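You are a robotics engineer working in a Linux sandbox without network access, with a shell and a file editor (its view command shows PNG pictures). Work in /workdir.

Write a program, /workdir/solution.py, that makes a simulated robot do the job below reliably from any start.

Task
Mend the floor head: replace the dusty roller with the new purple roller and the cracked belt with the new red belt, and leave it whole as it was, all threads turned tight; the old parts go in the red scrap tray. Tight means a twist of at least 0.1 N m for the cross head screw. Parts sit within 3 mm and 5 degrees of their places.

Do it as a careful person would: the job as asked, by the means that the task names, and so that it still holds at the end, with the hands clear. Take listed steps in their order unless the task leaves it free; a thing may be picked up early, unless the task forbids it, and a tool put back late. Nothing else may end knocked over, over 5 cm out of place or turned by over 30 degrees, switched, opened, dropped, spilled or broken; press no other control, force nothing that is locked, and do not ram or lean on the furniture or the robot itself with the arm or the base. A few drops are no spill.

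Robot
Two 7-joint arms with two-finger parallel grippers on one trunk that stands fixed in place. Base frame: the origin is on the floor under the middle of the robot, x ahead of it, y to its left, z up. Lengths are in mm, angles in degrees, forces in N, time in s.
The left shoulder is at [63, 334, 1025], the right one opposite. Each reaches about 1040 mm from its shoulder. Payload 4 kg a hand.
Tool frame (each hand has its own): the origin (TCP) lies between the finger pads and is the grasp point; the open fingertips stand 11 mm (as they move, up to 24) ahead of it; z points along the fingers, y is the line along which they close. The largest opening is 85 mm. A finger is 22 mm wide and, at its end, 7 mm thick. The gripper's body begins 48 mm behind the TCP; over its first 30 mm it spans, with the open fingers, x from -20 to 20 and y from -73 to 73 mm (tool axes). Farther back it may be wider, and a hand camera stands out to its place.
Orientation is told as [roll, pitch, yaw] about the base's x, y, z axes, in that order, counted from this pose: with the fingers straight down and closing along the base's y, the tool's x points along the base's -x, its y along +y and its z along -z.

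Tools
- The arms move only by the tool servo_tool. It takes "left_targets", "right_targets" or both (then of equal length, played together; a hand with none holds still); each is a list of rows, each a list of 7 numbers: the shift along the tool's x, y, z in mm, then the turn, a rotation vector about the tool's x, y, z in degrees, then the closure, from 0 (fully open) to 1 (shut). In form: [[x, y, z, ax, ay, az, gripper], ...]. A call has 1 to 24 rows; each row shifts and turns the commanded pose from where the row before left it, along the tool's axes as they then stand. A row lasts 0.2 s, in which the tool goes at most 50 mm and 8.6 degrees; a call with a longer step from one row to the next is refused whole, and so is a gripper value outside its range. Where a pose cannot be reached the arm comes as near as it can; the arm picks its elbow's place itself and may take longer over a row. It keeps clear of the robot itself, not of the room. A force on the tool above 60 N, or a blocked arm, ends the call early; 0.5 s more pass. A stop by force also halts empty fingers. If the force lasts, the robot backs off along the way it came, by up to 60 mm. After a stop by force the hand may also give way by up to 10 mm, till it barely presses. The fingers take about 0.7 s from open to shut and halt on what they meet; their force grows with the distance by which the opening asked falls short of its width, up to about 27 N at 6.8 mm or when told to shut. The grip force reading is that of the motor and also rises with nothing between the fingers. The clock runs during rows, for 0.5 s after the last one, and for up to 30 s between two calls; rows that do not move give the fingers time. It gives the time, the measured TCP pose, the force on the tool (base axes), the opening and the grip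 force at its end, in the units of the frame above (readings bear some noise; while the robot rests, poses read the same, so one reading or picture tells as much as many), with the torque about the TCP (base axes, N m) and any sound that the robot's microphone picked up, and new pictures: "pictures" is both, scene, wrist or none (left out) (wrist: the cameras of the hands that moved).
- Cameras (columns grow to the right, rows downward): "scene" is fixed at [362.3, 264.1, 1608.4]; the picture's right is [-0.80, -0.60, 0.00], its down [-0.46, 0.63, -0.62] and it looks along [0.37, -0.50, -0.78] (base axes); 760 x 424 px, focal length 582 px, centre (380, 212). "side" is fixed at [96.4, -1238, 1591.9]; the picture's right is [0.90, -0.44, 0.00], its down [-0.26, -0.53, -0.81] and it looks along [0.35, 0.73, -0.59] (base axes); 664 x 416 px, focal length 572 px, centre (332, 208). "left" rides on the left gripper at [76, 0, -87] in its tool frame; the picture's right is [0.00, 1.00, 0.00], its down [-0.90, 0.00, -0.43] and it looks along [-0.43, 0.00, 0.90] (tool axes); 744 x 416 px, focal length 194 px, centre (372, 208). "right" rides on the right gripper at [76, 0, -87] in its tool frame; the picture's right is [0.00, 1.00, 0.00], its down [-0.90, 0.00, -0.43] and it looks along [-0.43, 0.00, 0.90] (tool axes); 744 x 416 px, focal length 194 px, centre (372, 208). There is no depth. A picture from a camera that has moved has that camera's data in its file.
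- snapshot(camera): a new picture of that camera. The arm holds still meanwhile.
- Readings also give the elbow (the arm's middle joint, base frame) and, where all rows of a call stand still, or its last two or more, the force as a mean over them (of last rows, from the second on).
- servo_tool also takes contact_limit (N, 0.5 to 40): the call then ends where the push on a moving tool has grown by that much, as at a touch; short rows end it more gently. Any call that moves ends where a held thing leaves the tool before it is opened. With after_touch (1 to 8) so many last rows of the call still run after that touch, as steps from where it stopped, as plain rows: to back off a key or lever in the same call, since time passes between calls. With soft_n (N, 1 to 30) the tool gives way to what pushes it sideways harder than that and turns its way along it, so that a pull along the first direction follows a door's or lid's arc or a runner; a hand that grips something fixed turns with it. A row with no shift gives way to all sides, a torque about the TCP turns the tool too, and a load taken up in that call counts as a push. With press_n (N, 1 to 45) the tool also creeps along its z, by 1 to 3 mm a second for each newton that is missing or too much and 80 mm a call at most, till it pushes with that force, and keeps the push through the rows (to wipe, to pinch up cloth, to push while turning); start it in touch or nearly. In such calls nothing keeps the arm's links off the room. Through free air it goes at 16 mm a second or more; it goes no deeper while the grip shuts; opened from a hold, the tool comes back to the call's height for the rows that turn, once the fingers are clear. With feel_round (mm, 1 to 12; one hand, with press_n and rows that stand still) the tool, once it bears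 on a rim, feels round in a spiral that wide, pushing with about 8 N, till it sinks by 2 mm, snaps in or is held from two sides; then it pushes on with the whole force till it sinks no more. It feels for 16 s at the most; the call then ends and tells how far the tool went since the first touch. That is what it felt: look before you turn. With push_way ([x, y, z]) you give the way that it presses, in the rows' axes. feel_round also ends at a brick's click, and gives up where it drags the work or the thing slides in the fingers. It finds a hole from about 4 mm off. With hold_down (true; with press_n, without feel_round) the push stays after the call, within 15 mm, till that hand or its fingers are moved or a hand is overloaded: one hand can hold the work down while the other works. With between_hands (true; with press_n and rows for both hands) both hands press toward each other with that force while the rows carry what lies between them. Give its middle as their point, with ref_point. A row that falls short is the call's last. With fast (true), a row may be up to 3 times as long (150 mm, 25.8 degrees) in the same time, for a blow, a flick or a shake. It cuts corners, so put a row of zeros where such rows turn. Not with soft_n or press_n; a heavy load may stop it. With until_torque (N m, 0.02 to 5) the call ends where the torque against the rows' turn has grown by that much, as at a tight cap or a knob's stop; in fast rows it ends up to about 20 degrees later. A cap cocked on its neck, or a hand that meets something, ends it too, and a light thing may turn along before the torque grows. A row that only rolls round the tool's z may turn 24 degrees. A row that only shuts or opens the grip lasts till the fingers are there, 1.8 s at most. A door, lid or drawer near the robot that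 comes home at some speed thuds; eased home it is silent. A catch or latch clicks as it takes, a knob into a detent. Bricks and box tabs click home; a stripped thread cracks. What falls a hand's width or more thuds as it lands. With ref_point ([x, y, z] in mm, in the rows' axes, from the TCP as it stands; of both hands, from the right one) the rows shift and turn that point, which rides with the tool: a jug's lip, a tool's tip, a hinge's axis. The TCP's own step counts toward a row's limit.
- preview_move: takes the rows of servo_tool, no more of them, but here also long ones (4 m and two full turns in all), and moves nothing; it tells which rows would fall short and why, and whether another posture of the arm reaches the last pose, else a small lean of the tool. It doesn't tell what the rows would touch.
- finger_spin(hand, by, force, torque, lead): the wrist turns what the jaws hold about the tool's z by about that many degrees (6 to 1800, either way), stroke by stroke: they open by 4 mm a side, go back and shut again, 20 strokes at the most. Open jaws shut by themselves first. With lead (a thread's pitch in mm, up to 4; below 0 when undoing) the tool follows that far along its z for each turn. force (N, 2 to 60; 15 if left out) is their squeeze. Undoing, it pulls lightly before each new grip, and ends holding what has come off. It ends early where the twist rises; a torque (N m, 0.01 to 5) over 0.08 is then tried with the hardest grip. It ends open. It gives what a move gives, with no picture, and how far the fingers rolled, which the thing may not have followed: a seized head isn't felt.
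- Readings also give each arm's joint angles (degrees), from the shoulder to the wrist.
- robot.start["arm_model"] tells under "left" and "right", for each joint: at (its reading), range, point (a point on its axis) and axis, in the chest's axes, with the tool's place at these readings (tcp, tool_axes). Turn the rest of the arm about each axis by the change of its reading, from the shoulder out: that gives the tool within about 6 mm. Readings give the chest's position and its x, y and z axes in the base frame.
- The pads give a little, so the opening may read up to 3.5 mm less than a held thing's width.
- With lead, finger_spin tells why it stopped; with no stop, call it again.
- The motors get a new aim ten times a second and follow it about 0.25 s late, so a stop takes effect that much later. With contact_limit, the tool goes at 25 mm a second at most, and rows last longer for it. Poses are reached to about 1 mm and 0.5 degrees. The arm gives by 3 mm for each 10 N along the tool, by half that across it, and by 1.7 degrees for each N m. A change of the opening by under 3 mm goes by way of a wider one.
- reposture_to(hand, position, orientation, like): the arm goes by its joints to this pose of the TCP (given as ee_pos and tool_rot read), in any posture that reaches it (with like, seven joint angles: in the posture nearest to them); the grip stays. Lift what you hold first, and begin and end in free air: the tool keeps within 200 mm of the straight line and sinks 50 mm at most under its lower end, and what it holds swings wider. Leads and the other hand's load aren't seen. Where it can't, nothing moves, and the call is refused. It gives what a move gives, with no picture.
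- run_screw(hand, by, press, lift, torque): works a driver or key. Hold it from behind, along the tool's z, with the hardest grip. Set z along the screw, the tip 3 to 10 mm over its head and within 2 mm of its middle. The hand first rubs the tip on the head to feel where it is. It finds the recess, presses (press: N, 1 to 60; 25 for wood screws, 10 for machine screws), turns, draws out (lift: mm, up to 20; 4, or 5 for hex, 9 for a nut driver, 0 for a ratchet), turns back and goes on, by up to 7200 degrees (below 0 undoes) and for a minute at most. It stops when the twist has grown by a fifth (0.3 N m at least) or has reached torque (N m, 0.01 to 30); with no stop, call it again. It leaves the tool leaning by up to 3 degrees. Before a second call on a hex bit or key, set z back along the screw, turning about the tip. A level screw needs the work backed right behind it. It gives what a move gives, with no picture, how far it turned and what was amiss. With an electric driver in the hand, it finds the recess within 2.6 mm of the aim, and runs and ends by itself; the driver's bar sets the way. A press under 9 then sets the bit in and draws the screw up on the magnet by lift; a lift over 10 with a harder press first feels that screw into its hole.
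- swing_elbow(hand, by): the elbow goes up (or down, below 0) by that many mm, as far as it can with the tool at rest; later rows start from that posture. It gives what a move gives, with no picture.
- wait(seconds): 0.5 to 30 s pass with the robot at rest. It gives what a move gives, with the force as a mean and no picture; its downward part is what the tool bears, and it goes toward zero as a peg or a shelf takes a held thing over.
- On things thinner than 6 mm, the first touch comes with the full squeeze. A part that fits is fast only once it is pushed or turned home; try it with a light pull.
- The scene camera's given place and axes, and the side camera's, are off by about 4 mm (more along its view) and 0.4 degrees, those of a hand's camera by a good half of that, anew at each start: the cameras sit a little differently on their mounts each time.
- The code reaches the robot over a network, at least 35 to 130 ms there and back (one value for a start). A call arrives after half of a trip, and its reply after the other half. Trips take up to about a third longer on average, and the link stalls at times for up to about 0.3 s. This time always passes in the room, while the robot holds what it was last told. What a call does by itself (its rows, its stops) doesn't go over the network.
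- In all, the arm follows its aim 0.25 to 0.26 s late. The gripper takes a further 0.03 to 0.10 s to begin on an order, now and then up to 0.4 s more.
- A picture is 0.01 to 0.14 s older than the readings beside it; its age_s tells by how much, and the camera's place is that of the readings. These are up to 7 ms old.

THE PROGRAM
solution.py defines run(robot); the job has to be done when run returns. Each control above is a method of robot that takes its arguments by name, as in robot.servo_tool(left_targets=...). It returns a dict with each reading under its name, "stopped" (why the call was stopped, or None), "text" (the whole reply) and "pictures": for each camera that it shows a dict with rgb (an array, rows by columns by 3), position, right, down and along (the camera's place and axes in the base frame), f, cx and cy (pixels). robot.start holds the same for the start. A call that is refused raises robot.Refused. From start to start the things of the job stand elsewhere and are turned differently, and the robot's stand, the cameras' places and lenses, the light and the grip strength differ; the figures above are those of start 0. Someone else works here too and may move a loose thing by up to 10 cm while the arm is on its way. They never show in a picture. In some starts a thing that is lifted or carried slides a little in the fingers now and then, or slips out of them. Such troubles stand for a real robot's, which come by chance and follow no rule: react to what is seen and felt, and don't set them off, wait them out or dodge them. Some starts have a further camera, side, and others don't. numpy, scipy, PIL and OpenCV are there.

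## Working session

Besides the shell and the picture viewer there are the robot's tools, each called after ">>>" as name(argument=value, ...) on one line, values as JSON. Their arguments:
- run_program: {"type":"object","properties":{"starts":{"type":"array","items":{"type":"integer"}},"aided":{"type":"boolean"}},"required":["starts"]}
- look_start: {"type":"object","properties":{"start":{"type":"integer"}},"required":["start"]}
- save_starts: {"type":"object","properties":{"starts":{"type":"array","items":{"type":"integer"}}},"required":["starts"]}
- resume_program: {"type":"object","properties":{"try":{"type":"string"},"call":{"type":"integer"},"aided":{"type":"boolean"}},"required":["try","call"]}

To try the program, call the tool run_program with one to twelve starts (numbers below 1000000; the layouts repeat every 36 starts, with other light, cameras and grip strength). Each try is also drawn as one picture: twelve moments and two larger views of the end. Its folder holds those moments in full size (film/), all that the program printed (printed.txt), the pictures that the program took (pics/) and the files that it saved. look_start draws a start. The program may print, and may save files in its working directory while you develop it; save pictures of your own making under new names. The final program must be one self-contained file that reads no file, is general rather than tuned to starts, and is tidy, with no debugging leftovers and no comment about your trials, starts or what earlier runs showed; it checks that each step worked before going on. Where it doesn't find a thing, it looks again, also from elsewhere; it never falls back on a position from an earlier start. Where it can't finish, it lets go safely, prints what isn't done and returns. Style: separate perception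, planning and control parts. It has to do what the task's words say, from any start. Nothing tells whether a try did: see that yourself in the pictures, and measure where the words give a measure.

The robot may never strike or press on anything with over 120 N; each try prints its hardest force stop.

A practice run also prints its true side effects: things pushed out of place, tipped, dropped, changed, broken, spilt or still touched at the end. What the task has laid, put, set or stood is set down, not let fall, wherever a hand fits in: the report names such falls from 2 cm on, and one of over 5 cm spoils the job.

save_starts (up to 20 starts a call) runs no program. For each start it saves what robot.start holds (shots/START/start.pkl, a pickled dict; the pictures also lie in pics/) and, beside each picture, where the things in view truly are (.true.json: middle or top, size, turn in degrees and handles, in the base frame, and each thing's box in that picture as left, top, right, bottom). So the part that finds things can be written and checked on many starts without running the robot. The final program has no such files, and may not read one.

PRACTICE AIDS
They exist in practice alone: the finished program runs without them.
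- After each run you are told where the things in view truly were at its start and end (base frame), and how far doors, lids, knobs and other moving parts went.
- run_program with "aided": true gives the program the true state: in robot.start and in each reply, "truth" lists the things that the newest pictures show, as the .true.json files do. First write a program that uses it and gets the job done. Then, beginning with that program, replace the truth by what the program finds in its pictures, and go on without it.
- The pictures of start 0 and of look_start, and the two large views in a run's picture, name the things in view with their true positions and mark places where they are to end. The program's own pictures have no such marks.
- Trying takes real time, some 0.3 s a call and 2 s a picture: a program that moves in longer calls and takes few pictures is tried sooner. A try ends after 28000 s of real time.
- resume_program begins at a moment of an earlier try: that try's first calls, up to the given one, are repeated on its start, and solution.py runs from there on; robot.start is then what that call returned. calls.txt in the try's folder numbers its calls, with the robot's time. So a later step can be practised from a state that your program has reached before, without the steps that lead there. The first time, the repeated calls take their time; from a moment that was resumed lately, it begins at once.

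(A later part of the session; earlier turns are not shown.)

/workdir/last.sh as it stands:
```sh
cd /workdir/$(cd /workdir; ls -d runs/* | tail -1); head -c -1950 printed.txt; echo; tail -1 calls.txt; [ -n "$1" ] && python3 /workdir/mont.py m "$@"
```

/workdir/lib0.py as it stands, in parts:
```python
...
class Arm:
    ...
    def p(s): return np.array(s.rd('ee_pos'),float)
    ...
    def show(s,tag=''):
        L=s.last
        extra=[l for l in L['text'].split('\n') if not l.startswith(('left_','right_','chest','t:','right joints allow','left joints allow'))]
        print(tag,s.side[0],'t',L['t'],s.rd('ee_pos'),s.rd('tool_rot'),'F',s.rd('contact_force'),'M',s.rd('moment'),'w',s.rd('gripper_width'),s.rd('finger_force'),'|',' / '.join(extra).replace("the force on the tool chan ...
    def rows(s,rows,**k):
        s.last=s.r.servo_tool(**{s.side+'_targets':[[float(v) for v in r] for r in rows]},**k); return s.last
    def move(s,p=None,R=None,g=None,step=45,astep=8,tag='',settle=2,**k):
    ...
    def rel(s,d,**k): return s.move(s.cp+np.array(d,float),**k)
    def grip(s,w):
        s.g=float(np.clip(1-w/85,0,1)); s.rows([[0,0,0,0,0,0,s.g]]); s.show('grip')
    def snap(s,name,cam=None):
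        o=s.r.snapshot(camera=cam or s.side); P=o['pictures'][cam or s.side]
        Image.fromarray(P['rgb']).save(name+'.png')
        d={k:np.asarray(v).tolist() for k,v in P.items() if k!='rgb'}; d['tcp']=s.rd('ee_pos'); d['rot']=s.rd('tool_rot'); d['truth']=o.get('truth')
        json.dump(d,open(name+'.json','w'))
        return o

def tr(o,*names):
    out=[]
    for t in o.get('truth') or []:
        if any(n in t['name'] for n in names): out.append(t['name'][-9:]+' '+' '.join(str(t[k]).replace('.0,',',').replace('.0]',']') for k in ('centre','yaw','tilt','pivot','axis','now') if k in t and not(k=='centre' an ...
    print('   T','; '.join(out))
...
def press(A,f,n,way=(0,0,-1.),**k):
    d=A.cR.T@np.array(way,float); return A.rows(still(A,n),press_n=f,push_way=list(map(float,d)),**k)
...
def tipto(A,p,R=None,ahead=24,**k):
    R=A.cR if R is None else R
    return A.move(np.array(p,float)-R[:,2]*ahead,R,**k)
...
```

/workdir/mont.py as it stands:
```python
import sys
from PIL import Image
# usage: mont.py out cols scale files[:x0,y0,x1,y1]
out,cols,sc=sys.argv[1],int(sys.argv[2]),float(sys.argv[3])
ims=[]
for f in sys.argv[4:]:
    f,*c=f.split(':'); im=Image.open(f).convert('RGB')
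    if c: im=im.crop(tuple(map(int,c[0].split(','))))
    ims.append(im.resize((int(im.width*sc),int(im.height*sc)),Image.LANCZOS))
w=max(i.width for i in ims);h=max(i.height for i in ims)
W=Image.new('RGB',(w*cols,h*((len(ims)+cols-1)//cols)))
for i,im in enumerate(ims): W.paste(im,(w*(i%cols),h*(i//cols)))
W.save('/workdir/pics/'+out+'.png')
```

View /workdir/pics/m.png

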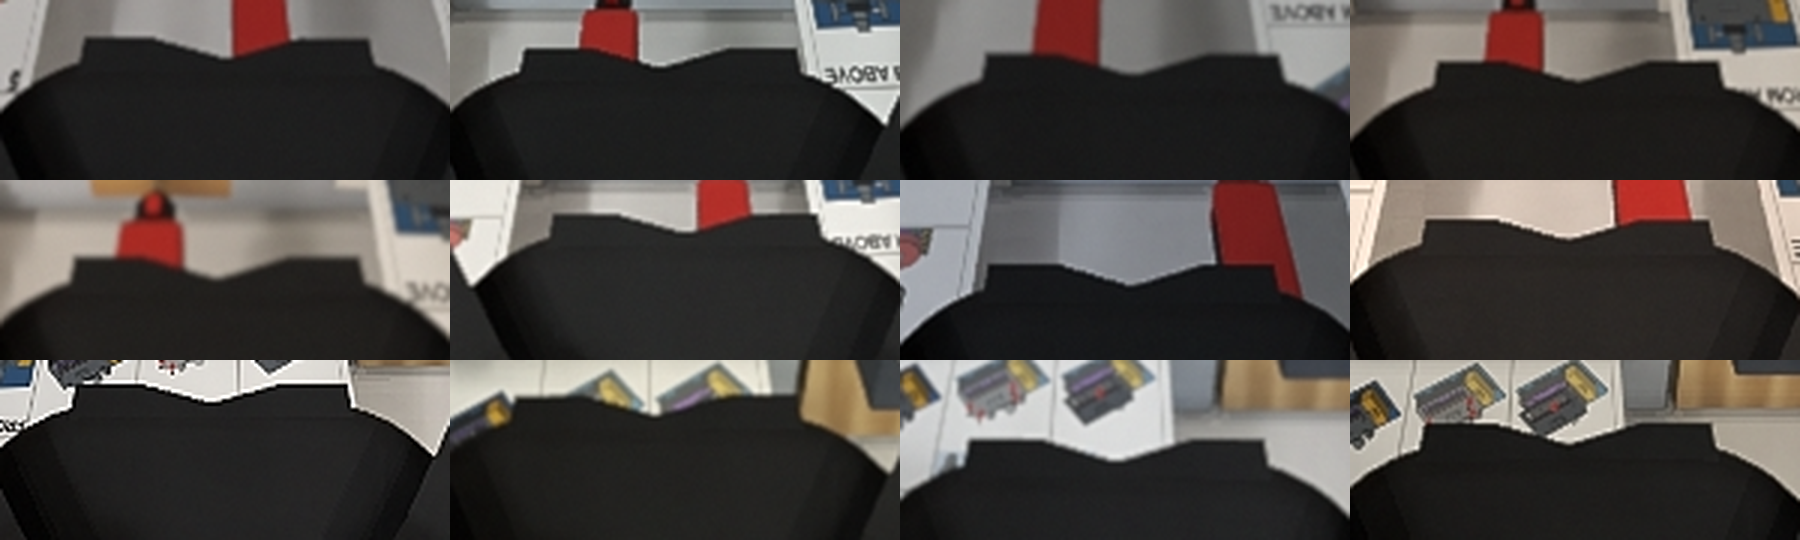

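```bash
cd /workdir; sed -n 100,106p runs/014_start26/calls.txt; cat >> lib0.py <<'E'
def rx(a): return Rot.from_euler('x',a,degrees=True).as_matrix()
def ry(a): return Rot.from_euler('y',a,degrees=True).as_matrix()
def rz(a): return Rot.from_euler('z',a,degrees=True).as_matrix()
E
sed -i "s/'right joints allow',/'right joints allow','stops so',/" lib0.py
cat > x.py <<'E'
def run(robot):
    A=Arm(robot,'right'); B=Arm(robot,'left')
    T=rx(14)@Q; print(T[:,2])
    A.move([647,-300,900],T,g=1-50/85,tag='x')
    L=rx(-35)@Q; print(L[:,2])
    B.last=A.last; B.move([620,0,920],L,g=1-42/85); tipto(B,[647,-150,800],L,ahead=16,tag='l'); B.snap('b0')
    tipto(B,[647,-151,760],ahead=16,step=3,contact_limit=4,settle=0,tag='dn'); B.grip(0)
    B.rel([0,-3,26],step=3,tag='up'); B.rel([0,-1,26],step=3,tag='up'); tr(B.snap('b1'),'dusty')
    A.last=B.last; tipto(A,np.array([647,-255,786])-T[:,2]*40,ahead=16,tag='x'); A.snap('a0')
    tipto(A,[647,-255,786],ahead=16,step=3,contact_limit=4,settle=0,tag='dn'); A.grip(0); A.snap('s0','side')
    B.grip(45); B.rel(-L[:,2]*60); tr(A.snap('a1'),'dusty'); B.move([480,150,950])
    A.rel([0,3,20],step=3,tag='up'); A.rel([0,0,70],step=10,tag='up'); tr(A.snap('a2'),'dusty')
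    A.move([658,-592,870],Z); tipto(A,[658,-595,755],ahead=16,step=15); A.rel([0,0,-30],step=2,contact_limit=2,settle=0); A.grip(44); A.rel([0,0,90]); tr(A.snap('a8'),'dusty')
    A.move([552,-255,850],Q,g=1-55/85); tipto(A,[552,-255,742.5],ahead=18.5,step=15,tag='x'); A.grip(0); 
    A.rel([0,0,80],step=10); A.move([647,-258,841]); tipto(A,[647,-258,800],ahead=18.5,tag='x'); tr(A.snap('a10'),'purple')
    A.rel([0,0,-40],step=2,contact_limit=3,settle=0); tr(A.snap('a11'),'purple')
E
cat lib0.py x.py > solution.py
```

```text
100 175.0 s servo_tool
101 176.8 s servo_tool
102 177.8 s servo_tool
103 179.1 s servo_tool
104 179.1 s snapshot
105 182.7 s servo_tool
106 183.8 s servo_tool
```

>>> resume_program(try="014_start26", call=103, aided=true)

```text
start 26: the program ran to its end; ended at 241 s after 36 calls; force stops 1, the hardest at 69 N; side effects: fh roll is still touched; picture: runs/015_start26/film.png
truly, at the start (base frame, mm): purple roller middle [552.0, -248.0, 743.0], turned -90.0 degrees; red belt middle [584.0, -435.0, 741.0], turned -90.0 degrees; yellow belt cover middle [685.0, -146.0, 767.0], turned -90.0 degrees; grey sole plate middle [685.0, -263.0, 786.0], turned -90.0 degrees; dusty roller middle [647.0, -253.0, 760.0], turned -90.0 degrees; scrap top [658.0, -570.0, 724.0], turned -90.0 degrees; electric cross screwdriver middle [829.0, -460.0, 879.0], turned -90.0 degrees; red scrap tray middle [658.0, -570.0, 732.0], turned -90.0 degrees; yellow bristle strip middle [610.0, -725.0, 785.0], turned -90.0 degrees
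truly, at the end (base frame, mm): purple roller middle [647.0, -253.0, 778.0], turned -90.0 degrees; red belt middle [584.0, -435.0, 741.0], turned -90.0 degrees; yellow belt cover middle [519.0, -430.0, 747.0], turned 0.0 degrees; grey sole plate middle [591.0, -31.0, 730.0], turned 0.0 degrees; cross head screw middle [516.0, -23.0, 726.0], turned -90.0 degrees; dusty roller middle [659.0, -605.0, 742.0], turned -180.0 degrees; cracked belt middle [615.0, -562.0, 728.0], turned -94.0 degrees; scrap top [658.0, -571.0, 724.0], turned -90.0 degrees; leaflet middle [897.0, -170.0, 868.0], turned -89.0 degrees; electric cross screwdriver middle [829.0, -462.0, 879.0], turned -90.0 degrees; address label middle [713.0, 250.0, 795.0], turned -90.0 degrees; red scrap tray middle [658.0, -571.0, 732.0], turned -90.0 degrees; blue mailer right inner wall middle [560.0, 381.0, 721.0], turned to 0.0 degrees (shut 90.0, open 0.0); label feeder middle [761.0, 250.0, 757.0], turned -90.0 degrees; blue mailer right wall top middle [560.0, 415.0, 721.0], turned to 0.0 degrees (shut 90.0, open 0.0); blue mailer right outer wall middle [560.0, 450.0, 721.0], turned to -0.0 degrees (shut 90.0, open 0.0)
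truly, parts that move: way bar (green end pushed in: it drives in; red: o slides from -5 (shut) to 5 (open) mm: -5 at the start, -5 to -5 on the way, -5 at the end; electric cross screwdriver shaft turns from 0 (shut) to 360 (open) degrees: 9805.6 at the start, 9805.6 to 9805.6 on the way, 9805.6 at the end; blue mailer right inner wall turns from 90 (shut) to 0 (open) degrees: 0 at the start, 0 to 0 on the way, 0 at the end; blue mailer right front ear turns from 90 (shut) to 0 (open) degrees: -0 at the start, -0 to -0 on the way, -0 at the end; blue mailer right wall top turns from 90 (shut) to 0 (open) degrees: 0 at the start, 0 to 0 on the way, 0 at the end; blue mailer right outer wall turns from 90 (shut) to 0 (open) degrees: -0 at the start, -0 to -0 on the way, -0 at the end
[ 0.          0.2419219  -0.97029573]
x r t 182.4 [646.5, -297.8, 898.2] [0.0, -14.3, 90.0] F [-0.2, 0.7, -0.8] M [-0.02, -0.03, -0.03] w 50.0 0.0 | 
[ 0.         -0.57357644 -0.81915204]
l l t 187.6 [647.1, -141.7, 812.5] [0.0, 34.9, 89.9] F [0.6, -0.1, 0.9] M [0.01, 0.01, -0.03] w 42.2 0.1 | 
dn l t 191.2 [646.7, -141.6, 771.8] [0.0, 34.9, 89.9] F [-0.8, -0.2, -0.1] M [0.0, 0.0, 0.0] w 42.2 0.1 | 
grip l t 192.6 [646.8, -141.6, 771.9] [0.0, 34.9, 89.9] F [-0.2, 0.7, 1.1] M [-0.01, -0.01, 0.02] w 31.0 21.7 | 
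up l t 195.3 [647.6, -142.7, 797.1] [0.0, 34.5, 89.8] F [-1.8, 3.8, -1.3] M [0.15, 0.03, -0.06] w 31.0 22.3 | 
up l t 198.1 [646.9, -145.2, 823.5] [0.0, 34.9, 89.9] F [-0.3, 0.6, -0.8] M [-0.01, -0.02, 0.02] w 31.0 21.4 | 
   T ty roller [647, -253, 788] -90.0 15
x r t 199.7 [646.5, -266.6, 838.3] [0.0, -14.4, 89.9] F [0.1, -0.9, 0.1] M [0.01, -0.04, 0.0] w 50.0 0.1 | 
dn r t 203.6 [647.7, -258.5, 802.9] [0.0, -14.3, 89.9] F [0.1, 0.0, 0.2] M [0.0, 0.01, -0.03] w 50.0 0.4 | stopped in row 14 (right hand): touch
grip r t 204.7 [647.2, -258.2, 804.1] [-0.1, -14.4, 90.0] F [-1.7, 0.0, 3.6] M [-0.01, 0.04, 0.04] w 36.9 22.0 | 
grip l t 205.8 [647.0, -145.3, 823.4] [-0.1, 34.8, 90.0] F [-0.5, 0.2, -0.1] M [0.02, 0.0, -0.03] w 44.8 0.0 | 
   T ty roller [648, -253, 786] -90.0 14
up r t 212.3 [647.6, -255.3, 823.0] [-0.1, -14.0, 89.9] F [-0.1, 0.5, -0.2] M [0.0, -0.01, 0.04] w 36.9 21.6 | 
up r t 214.7 [647.0, -255.3, 893.9] [-0.1, -14.0, 89.9] F [-0.8, 0.7, -0.8] M [0.01, 0.0, -0.01] w 36.9 22.4 | 
   T ty roller [647, -250, 877] -90.0 14
mv r t 222.6 [657.6, -594.5, 761.2] [0.1, 0.2, 0.1] F [0.7, -0.2, -0.3] M [-0.03, 0.02, 0.0] w 36.9 22.1 | stopped in row 7 (right hand): touch
grip r t 223.5 [658.0, -594.2, 761.7] [0.1, 0.2, 0.1] F [0.3, 0.7, -0.4] M [0.04, -0.01, -0.02] w 43.8 0.0 | 
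   T ty roller [659, -605, 742] -180.0 30
x r t 230.6 [551.8, -253.2, 761.7] [0.1, 0.0, 89.9] F [-0.1, 0.7, -0.5] M [0.04, -0.04, -0.01] w 54.6 0.1 | 
grip r t 232.2 [552.0, -253.1, 762.0] [0.0, 0.0, 89.9] F [-0.3, 0.3, 0.3] M [0.01, -0.01, -0.05] w 36.8 21.4 | 
x r t 237.5 [646.0, -256.8, 820.2] [0.1, 0.0, 89.9] F [-0.4, 0.2, -1.7] M [0.01, -0.05, 0.0] w 36.8 21.5 | 
   T le roller [646, -253, 801] -90.0 0
mv r t 240.9 [647.0, -256.9, 797.1] [0.0, 0.0, 89.9] F [0.5, 0.5, 0.9] M [-0.05, -0.02, -0.01] w 36.8 21.3 | stopped in row 13 (right hand): touch
   T le roller [647, -253, 778] -90.0 0
```

```bash
bash /workdir/last.sh 2 1 b1.png s0.png a10.png a11.png
```

```text
[ 0.          0.2419219  -0.97029573]
x r t 182.4 [646.5, -297.8, 898.2] [0.0, -14.3, 90.0] F [-0.2, 0.7, -0.8] M [-0.02, -0.03, -0.03] w 50.0 0.0 | 
[ 0.         -0.57357644 -0.81915204]
l l t 187.6 [647.1, -141.7, 812.5] [0.0, 34.9, 89.9] F [0.6, -0.1, 0.9] M [0.01, 0.01, -0.03] w 42.2 0.1 | 
dn l t 191.2 [646.7, -141.6, 771.8] [0.0, 34.9, 89.9] F [-0.8, -0.2, -0.1] M [0.0, 0.0, 0.0] w 42.2 0.1 | 
grip l t 192.6 [646.8, -141.6, 771.9] [0.0, 34.9, 89.9] F [-0.2,
139 240.9 s snapshot
```

View /workdir/pics/m.png

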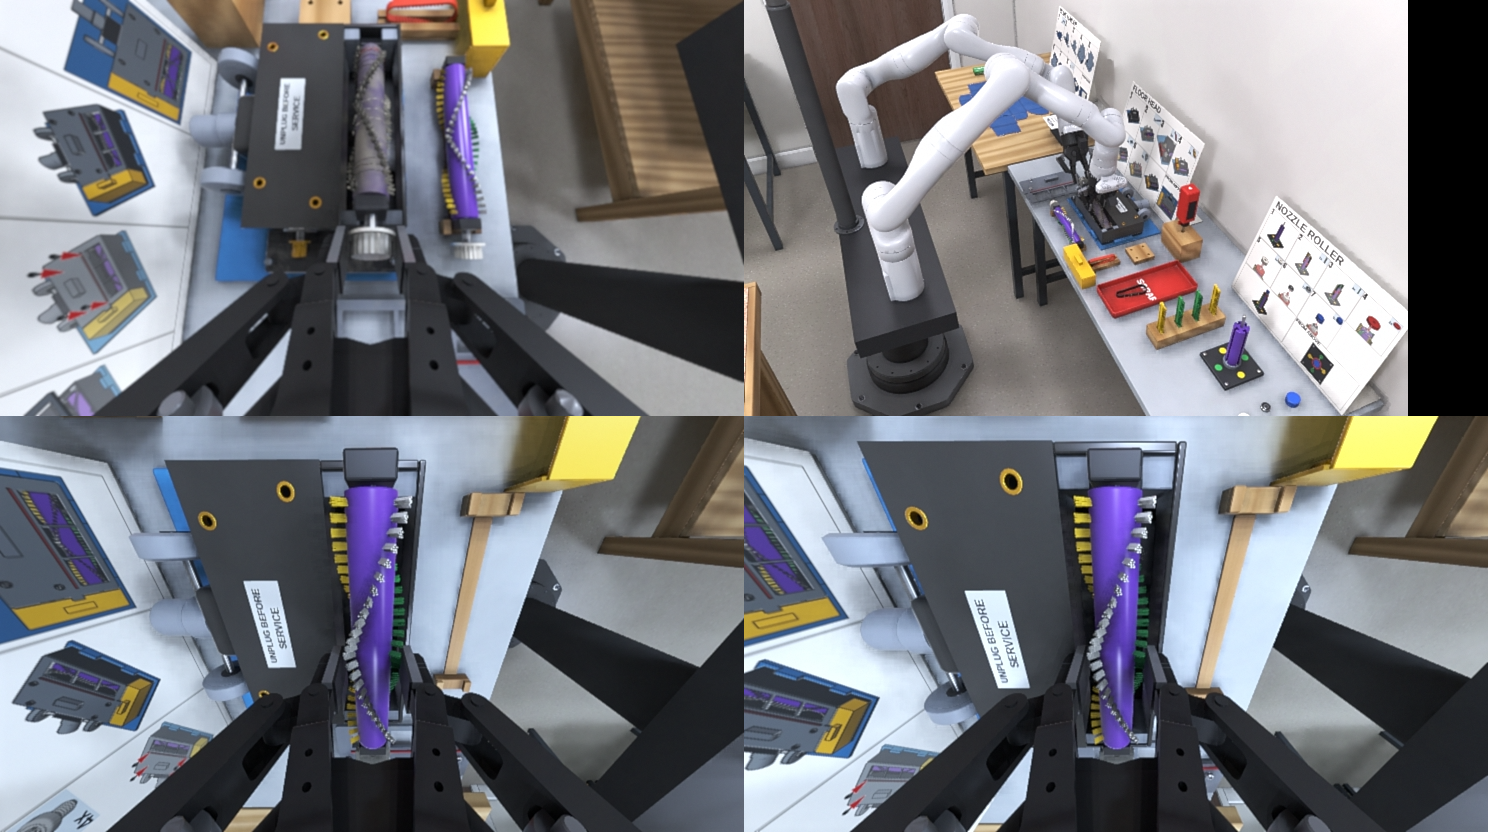

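```bash
cd /workdir; sed -i 's/-1950/-2400/' last.sh; cat > x.py <<'E'
def run(robot):
    A=Arm(robot,'right'); B=Arm(robot,'left'); A.cR=Q
    A.grip(40.2); A.rel([0,0,60],step=5); tr(A.snap('a0'),'purple')
    A.move([593,-435,860],H,g=1-25/85); tipto(A,[593,-435,765],tag='x')
    tipto(A,[593,-435,724],step=2,contact_limit=2,settle=0); A.rel([0,0,1]); A.grip(0); tr(A.snap('a1'),'red belt')
    off=A.p-np.array([584,-435,741]); print(off)
    A.rel([0,0,90],step=10); A.move(np.array([676,-130,830])+off); 
    A.move(np.array([676,-133,760])+off,step=10,tag='x'); tr(A.snap('a2'),'red belt')
    B.move([660,-40,850],rx(-15)@Q,g=0,tag='l'); B.snap('b0'); B.move([660,-40,800],rx(-60)@Q,g=0,tag='l'); B.snap('b1')
    for pit in (0,2,-2):
      for dx,dz in ((0,3),(0,-3),(3,0),(-3,0),(0,1.5),(0,-1.5),(1.5,0),(-1.5,0),(0,0)) if pit==2 else ((0,0),):
        A.move(np.array([676+dx,-135,760+dz])+ry(pit)@off,ry(pit)@H)
        A.rows([[*(A.cR.T@[0,-1.5,0]),0,0,0,1]]*10,contact_limit=2,pictures='wrist'); A.cp[1]=A.p[1] if A.last['stopped'] else A.cp[1]-15; print(pit,dx,dz,end=''); tr(A.last,'red belt')
        A.move([A.cp[0],-135+off[1],A.cp[2]],step=4,settle=0)
E
cat lib0.py x.py > solution.py
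```

```text
(no output)
```

>>> resume_program(try="015_start26", call=138, aided=true)

```text
start 26: the program ran to its end; ended at 267 s after 14 calls; force stops 0; side effects: fh belt is still touched; picture: runs/016_start26/film.png
truly, at the start (base frame, mm): purple roller middle [552.0, -248.0, 743.0], turned -90.0 degrees; red belt middle [584.0, -435.0, 741.0], turned -90.0 degrees; yellow belt cover middle [685.0, -146.0, 767.0], turned -90.0 degrees; grey sole plate middle [685.0, -263.0, 786.0], turned -90.0 degrees; dusty roller middle [647.0, -253.0, 760.0], turned -90.0 degrees; scrap top [658.0, -570.0, 724.0], turned -90.0 degrees; electric cross screwdriver middle [829.0, -460.0, 879.0], turned -90.0 degrees; red scrap tray middle [658.0, -570.0, 732.0], turned -90.0 degrees; yellow bristle strip middle [610.0, -725.0, 785.0], turned -90.0 degrees
truly, at the end (base frame, mm): purple roller middle [647.0, -253.0, 760.0], turned -90.0 degrees; red belt middle [677.0, -133.0, 759.0], turned -90.0 degrees; yellow belt cover middle [519.0, -430.0, 747.0], turned 0.0 degrees; grey sole plate middle [591.0, -31.0, 730.0], turned 0.0 degrees; cross head screw middle [682.0, -24.0, 727.0], turned 0.0 degrees; cross head screw middle [668.0, 25.0, 726.0], turned -150.0 degrees; dusty roller middle [659.0, -605.0, 742.0], turned -180.0 degrees; cracked belt middle [615.0, -562.0, 728.0], turned -94.0 degrees; scrap top [658.0, -571.0, 724.0], turned -90.0 degrees; leaflet middle [897.0, -170.0, 868.0], turned -89.0 degrees; address label middle [713.0, 250.0, 795.0], turned -90.0 degrees; label feeder middle [761.0, 250.0, 757.0], turned -90.0 degrees; electric cross screwdriver shaft middle [828.0, -460.0, 775.0], turned to 9805.6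 degrees (shut 0.0, open 360.0); way bar (green end pushed in: it drives in; red: o middle [833.0, -461.0, 828.0], slid to -5.0 (shut -5.0, open 5.0); electric cross screwdriver middle [829.0, -462.0, 879.0], turned -90.0 degrees; red scrap tray middle [658.0, -571.0, 732.0], turned -90.0 degrees
truly, parts that move: way bar (green end pushed in: it drives in; red: o slides from -5 (shut) to 5 (open) mm: -5 at the start, -5 to -5 on the way, -5 at the end; electric cross screwdriver shaft turns from 0 (shut) to 360 (open) degrees: 9805.6 at the start, 9805.6 to 9805.6 on the way, 9805.6 at the end; blue mailer right inner wall turns from 90 (shut) to 0 (open) degrees: 0 at the start, 0 to 0 on the way, 0 at the end; blue mailer right front ear turns from 90 (shut) to 0 (open) degrees: -0 at the start, -0 to -0 on the way, -0 at the end; blue mailer right wall top turns from 90 (shut) to 0 (open) degrees: 0 at the start, 0 to 0 on the way, 0 at the end; blue mailer right outer wall turns from 90 (shut) to 0 (open) degrees: -0 at the start, -0 to -0 on the way, -0 at the end
grip r t 242.1 [647.1, -256.8, 797.3] [0.0, -0.1, 89.9] F [0.0, 0.5, -0.1] M [0.01, 0.03, -0.01] w 39.8 0.1 | 
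   T le roller [647, -253, 760] -90.0 0
x r t 250.3 [590.7, -434.6, 789.2] [0.2, 0.0, 179.7] F [0.1, -0.1, 0.1] M [-0.01, 0.01, 0.02] w 25.3 0.0 | 
mv r t 254.3 [592.1, -435.0, 757.9] [0.2, 0.0, 179.7] F [0.9, 0.0, -0.2] M [0.0, -0.02, 0.0] w 25.3 0.2 | stopped in row 17 (right hand): touch
grip r t 256.4 [592.1, -435.2, 758.6] [0.2, 0.0, 179.7] F [0.1, -0.4, 0.5] M [0.01, 0.0, -0.02] w 8.9 21.4 | 
   T red belt [584, -435, 741] -90.0 2
[ 8.1 -0.2 17.6]
x r t 264.4 [684.1, -133.1, 776.6] [-0.2, 0.1, -179.8] F [1.0, -0.2, 0.4] M [0.03, -0.04, -0.02] w 8.9 21.6 | 
   T red belt [676, -133, 758] -90.0 3
SHORT l t 266.7 [651.6, -35.4, 853.4] [0.0, 15.9, 89.8] F [0.3, 0.3, 0.2] M [-0.01, -0.01, -0.02] w 84.8 0.0 | left hand out of reach, approached as far as the arm can: row 7 (row 7: the arm would meet the other arm; short by 12.0 mm and 1.0 degrees)
```

```bash
bash /workdir/last.sh 2 1 a1.png a2.png b0.png b1.png
```

```text
152 266.7 s servo_toolTraceback (most recent call last):
  File "/workdir/mont.py", line 7, in <module>
    f,*c=f.split(':'); im=Image.open(f).convert('RGB')
                          ~~~~~~~~~~^^^
    fp = builtins.open(filename, "rb")
FileNotFoundError: [Errno 2] No such file or directory: 'b0.png'
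```

View /workdir/pics/m.png

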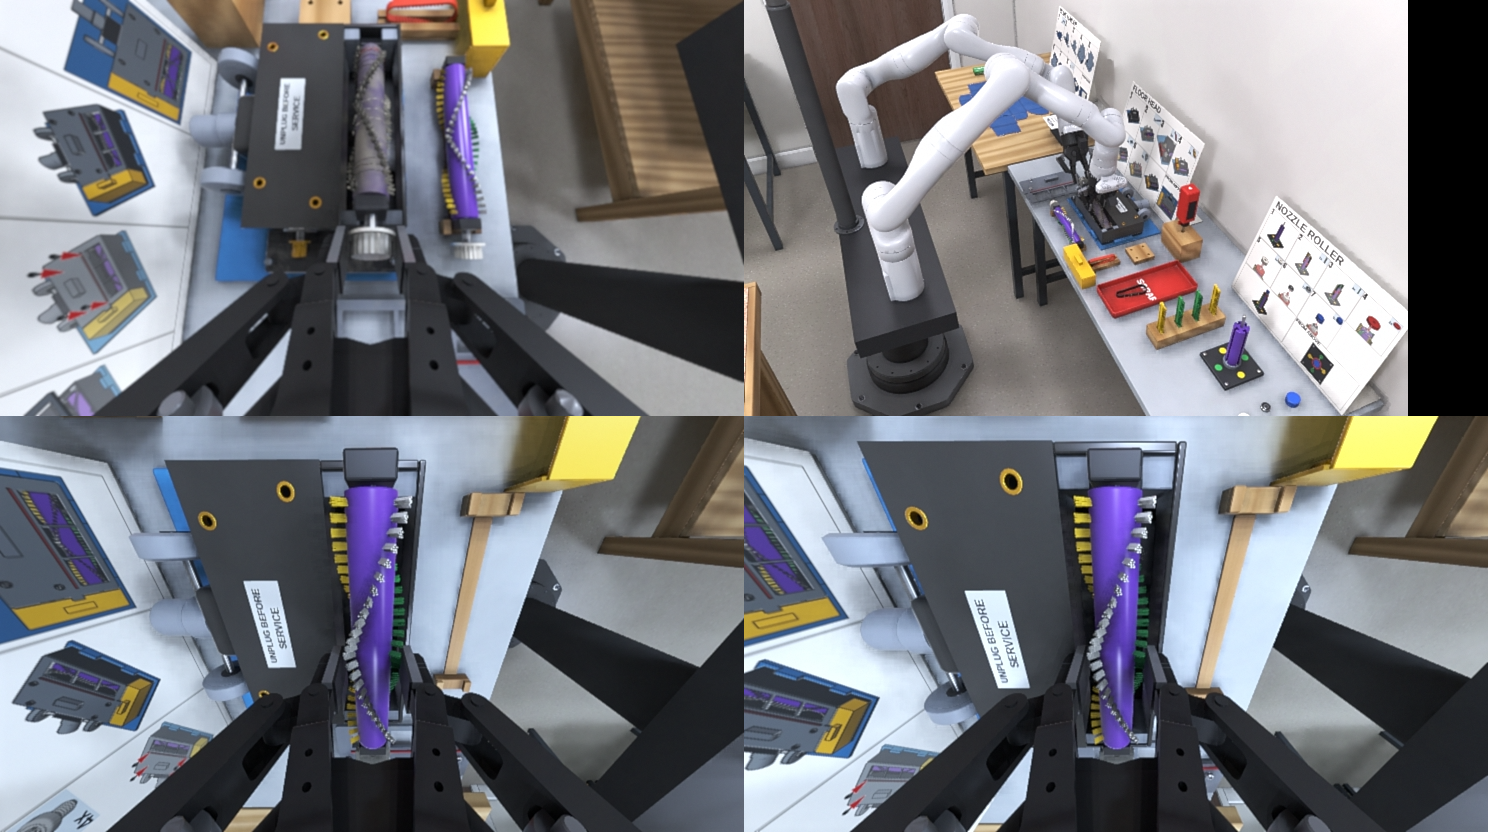

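```bash
cd /workdir; cat > x.py <<'E'
def run(robot):
    A=Arm(robot,'right'); B=Arm(robot,'left'); A.cR=H; off=np.array([8.1,-.2,18]); A.cp=np.array([684.1,-133.2,777.6])
    B.move([600,40,880],rx(-45)@Z,g=1,tag='l'); B.move([730,-75,790],rx(-65)@Z,g=1,tag='l'); B.snap('b1')
    for pit in (0,-2.5,2.5):
      for dx,dz in ((0,3),(0,-3),(3,0),(-3,0),(0,1.5),(0,-1.5),(1.5,0),(-1.5,0),(0,0)) if pit==2.5 else ((0,0),):
        A.move(np.array([676+dx,-135,760+dz])+ry(pit)@off,ry(pit)@H)
        A.rows([[*(A.cR.T@[0,-1.5,0]),0,0,0,1]]*10,contact_limit=2,pictures='wrist'); A.cp[1]=A.p[1] if A.last['stopped'] else A.cp[1]-15; print(pit,dx,dz,(A.p-A.cp).round(1),end=''); tr(A.last,'red belt')
        A.move([A.cp[0],-135+off[1],A.cp[2]],step=4,settle=0)
E
cat lib0.py x.py > solution.py
```

```text
(no output)
```

>>> resume_program(try="016_start26", call=150, aided=true)

```text
start 26: the program ran to its end; ended at 312 s after 36 calls; force stops 0; side effects: fh belt is still touched; picture: runs/017_start26/film.png
truly, at the start (base frame, mm): purple roller middle [552.0, -248.0, 743.0], turned -90.0 degrees; red belt middle [584.0, -435.0, 741.0], turned -90.0 degrees; yellow belt cover middle [685.0, -146.0, 767.0], turned -90.0 degrees; grey sole plate middle [685.0, -263.0, 786.0], turned -90.0 degrees; dusty roller middle [647.0, -253.0, 760.0], turned -90.0 degrees; scrap top [658.0, -570.0, 724.0], turned -90.0 degrees; electric cross screwdriver middle [829.0, -460.0, 879.0], turned -90.0 degrees; red scrap tray middle [658.0, -570.0, 732.0], turned -90.0 degrees; yellow bristle strip middle [610.0, -725.0, 785.0], turned -90.0 degrees
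truly, at the end (base frame, mm): purple roller middle [647.0, -253.0, 760.0], turned -90.0 degrees; red belt middle [676.0, -135.0, 759.0], turned -90.0 degrees; yellow belt cover middle [519.0, -430.0, 747.0], turned 0.0 degrees; grey sole plate middle [591.0, -31.0, 730.0], turned 0.0 degrees; cross head screw middle [682.0, -24.0, 727.0], turned 0.0 degrees; dusty roller middle [659.0, -605.0, 742.0], turned -180.0 degrees; cracked belt middle [615.0, -562.0, 728.0], turned -94.0 degrees; scrap top [658.0, -571.0, 724.0], turned -90.0 degrees; leaflet middle [897.0, -170.0, 868.0], turned -89.0 degrees; address label middle [713.0, 250.0, 795.0], turned -90.0 degrees; label feeder middle [761.0, 250.0, 757.0], turned -90.0 degrees; electric cross screwdriver middle [829.0, -462.0, 879.0], turned -90.0 degrees; red scrap tray middle [658.0, -571.0, 732.0], turned -90.0 degrees
truly, parts that move: blue mailer right inner wall turns from 90 (shut) to 0 (open) degrees: 0 at the start, 0 to 0 on the way, 0 at the end; blue mailer right wall top turns from 90 (shut) to 0 (open) degrees: 0 at the start, 0 to 0 on the way, 0 at the end
l l t 267.8 [600.3, 38.8, 880.1] [-45.1, 0.1, -0.1] F [-0.5, 0.0, -0.2] M [-0.01, 0.03, -0.03] w 0.0 18.0 | 
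l l t 269.9 [729.9, -75.1, 791.6] [-65.1, 0.1, -0.2] F [-0.7, 0.2, -0.3] M [-0.04, -0.02, 0.03] w 0.0 17.9 | 
0 0 0 [1.1 0.  0.3]   T red belt [677, -139, 760] -90.0 2
-2.5 0 0 [-0.2  0.  -0.6]   T red belt [676, -139, 759] -90.0 5
2.5 0 3 [ 0.4  0.  -0.5]   T red belt [676, -140, 762] -90.0 1
2.5 0 -3 [-0.1  0.  -0.3]   T red belt [676, -138, 756] -90.0 1
2.5 3 0 [0.5 0.  0.2]   T red belt [680, -139, 760] -91.0 1
2.5 -3 0 [0.8 0.  0.3]   T red belt [674, -139, 760] -90.0 1
2.5 0 1.5 [ 0.1  0.  -0.1]   T red belt [676, -149, 761] -90.0 1
2.5 0 -1.5 [0.8 0.  0.6]   T red belt [677, -139, 759] -90.0 1
2.5 1.5 0 [ 0.3  0.  -0.7]   T red belt [678, -139, 759] -91.0 1
2.5 -1.5 0 [0.9 0.  0.2]   T red belt [676, -140, 760] -90.0 1
2.5 0 0 [-0.3  0.  -0.3]   T red belt [676, -140, 760] -90.0 1
```

```bash
bash /workdir/last.sh 2 1.2 ../016_start26/a2.png b1.png
```

```text
186 312.4 s servo_tool
```

View /workdir/pics/m.png

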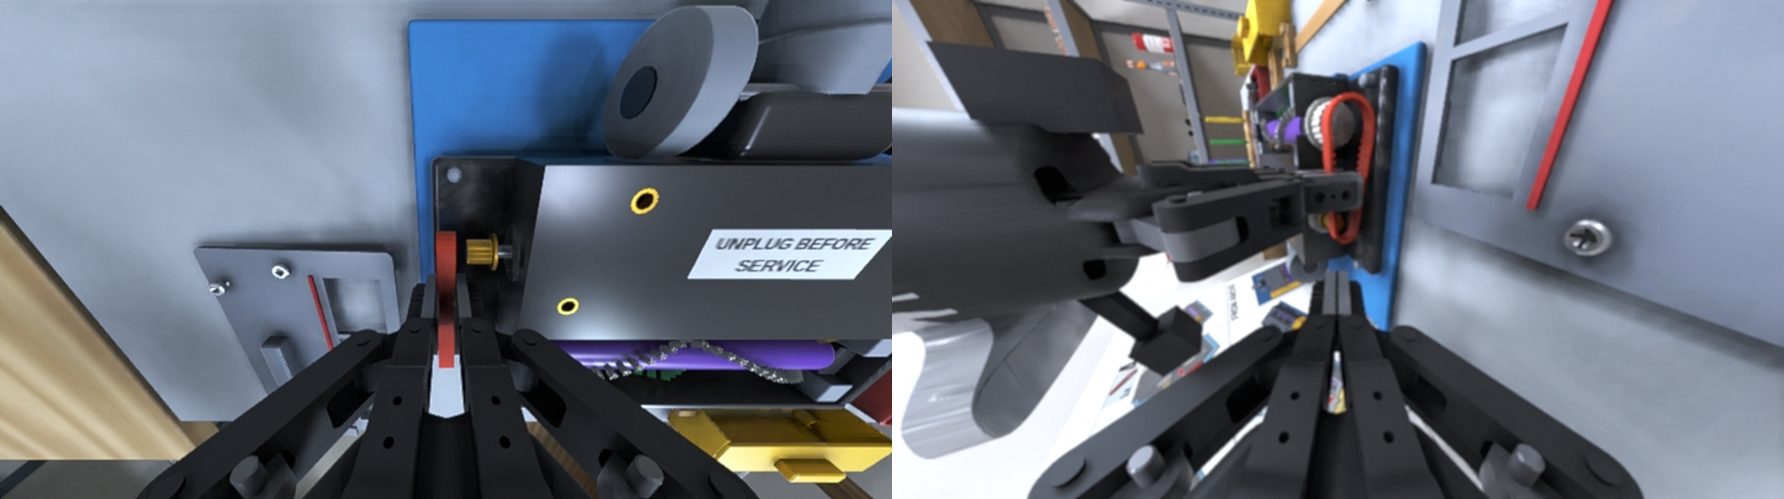

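```bash
cd /workdir; cat > x.py <<'E'
def run(robot):
    A=Arm(robot,'right'); B=Arm(robot,'left'); A.cR=H; off=np.array([8.1,-.2,18.7]); A.cp=np.array([684.1,-133.2,777.6])
    for pit,dx,dz in ((2.5,2,0),(2.5,0,2.5),(2.5,-2,-2),(1,1,1),(4,1,1),(0,0,1)):
        A.move(np.array([676+dx,-136,760+dz])+ry(pit)@off,ry(pit)@H)
        press(A,4,3,(0,-1,0),feel_round=4,pictures='wrist'); A.show(str((pit,dx,dz))); tr(A.last,'red belt')
        A.cp=A.p
        A.move([A.cp[0],-135+off[1],A.cp[2]],step=2); A.cp=A.p; A.cR=A.R
E
cat lib0.py x.py > solution.py
```

```text
(no output)
```

>>> resume_program(try="016_start26", call=150, aided=true)

```text
start 26: the program ran to its end; ended at 334 s after 18 calls; force stops 0; side effects: fh belt is still touched; picture: runs/018_start26/film.png
truly, at the start (base frame, mm): purple roller middle [552.0, -248.0, 743.0], turned -90.0 degrees; red belt middle [584.0, -435.0, 741.0], turned -90.0 degrees; yellow belt cover middle [685.0, -146.0, 767.0], turned -90.0 degrees; grey sole plate middle [685.0, -263.0, 786.0], turned -90.0 degrees; dusty roller middle [647.0, -253.0, 760.0], turned -90.0 degrees; scrap top [658.0, -570.0, 724.0], turned -90.0 degrees; electric cross screwdriver middle [829.0, -460.0, 879.0], turned -90.0 degrees; red scrap tray middle [658.0, -570.0, 732.0], turned -90.0 degrees; yellow bristle strip middle [610.0, -725.0, 785.0], turned -90.0 degrees
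truly, at the end (base frame, mm): purple roller middle [647.0, -253.0, 760.0], turned -90.0 degrees; red belt middle [676.0, -131.0, 762.0], turned -91.0 degrees; yellow belt cover middle [519.0, -430.0, 747.0], turned 0.0 degrees; grey sole plate middle [591.0, -31.0, 730.0], turned 0.0 degrees; cross head screw middle [516.0, -23.0, 726.0], turned -90.0 degrees; cross head screw middle [682.0, -24.0, 727.0], turned 0.0 degrees; cross head screw middle [533.0, 24.0, 726.0], turned 34.0 degrees; cross head screw middle [668.0, 25.0, 726.0], turned -150.0 degrees; dusty roller middle [659.0, -605.0, 742.0], turned -180.0 degrees; cracked belt middle [615.0, -562.0, 728.0], turned -94.0 degrees; scrap top [658.0, -571.0, 724.0], turned -90.0 degrees; leaflet middle [897.0, -170.0, 868.0], turned -89.0 degrees; address label middle [713.0, 250.0, 795.0], turned -90.0 degrees; blue mailer right inner wall middle [560.0, 381.0, 721.0], turned to 0.0 degrees (shut 90.0, open 0.0); label feeder middle [761.0, 250.0, 757.0], turned -90.0 degrees; blue mailer right wall top middle [560.0, 415.0, 721.0], turned to 0.0 degrees (shut 90.0, open 0.0)
truly, parts that move: blue mailer right inner wall turns from 90 (shut) to 0 (open) degrees: 0 at the start, 0 to 0 on the way, 0 at the end; blue mailer right wall top turns from 90 (shut) to 0 (open) degrees: 0 at the start, 0 to 0 on the way, 0 at the end
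(2.5, 2, 0) r t 272.5 [684.0, -149.6, 778.0] [-0.2, -2.0, 179.8] F [0.3, 0.9, 0.1] M [0.01, -0.01, -0.03] w 9.1 21.8 | the right tool went since the first touch: [-3.2, -9.9, 0.1] / stopped in row 3 (right hand): it sank and bears again, or is held from two sides; the commanded pose is now the measured one
   T red belt [676, -149, 760] -90.0 1
(2.5, 0, 2.5) r t 282.6 [685.5, -149.5, 779.2] [-1.1, -2.6, 178.6] F [-1.9, 0.9, -0.1] M [0.02, 0.02, 0.0] w 9.1 22.3 | the right tool went since the first touch: [0.7, -10.3, -2.0] / stopped in row 3 (right hand): it sank and bears again, or is held from two sides; the commanded pose is now the measured one
   T red belt [677, -148, 761] -92.0 6
(2.5, -2, -2) r t 301.9 [685.5, -144.5, 779.3] [-1.1, -3.1, 178.6] F [-1.5, 1.1, -0.3] M [0.0, 0.0, -0.05] w 9.1 21.6 | the right tool went since the first touch: [2.9, -5.6, 3.2] / stopped in row 3 (right hand): it sank and bears again, or is held from two sides; the commanded pose is now the measured one
   T red belt [677, -143, 762] -92.0 6
(1, 1, 1) r t 311.6 [685.4, -149.6, 779.0] [-0.8, -3.2, 179.4] F [-0.8, 1.1, -0.9] M [0.01, -0.01, -0.04] w 9.1 21.1 | the right tool went since the first touch: [0.0, -8.6, -0.9] / stopped in row 3 (right hand): it sank and bears again, or is held from two sides; the commanded pose is now the measured one
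   T red belt [677, -147, 761] -92.0 11
(4, 1, 1) r t 321.9 [685.3, -148.9, 779.4] [-0.6, -4.2, 179.8] F [-0.1, 0.5, -0.9] M [0.01, 0.0, -0.04] w 9.1 21.9 | the right tool went since the first touch: [0.0, -3.7, 0.1] / stopped in row 3 (right hand): it sank and bears again, or is held from two sides; the commanded pose is now the measured one
   T red belt [677, -146, 761] -92.0 15
(0, 0, 1) r t 332.1 [685.3, -148.6, 779.8] [-1.4, -3.2, -179.1] F [-0.8, 1.2, -0.6] M [0.0, -0.06, -0.03] w 9.1 22.1 | the right tool went since the first touch: [1.5, -7.8, -0.9] / stopped in row 3 (right hand): it sank and bears again, or is held from two sides; the commanded pose is now the measured one
   T red belt [676, -145, 762] -91.0 18
```

```bash
bash /workdir/last.sh
```

```text
168 334.4 s servo_tool
```

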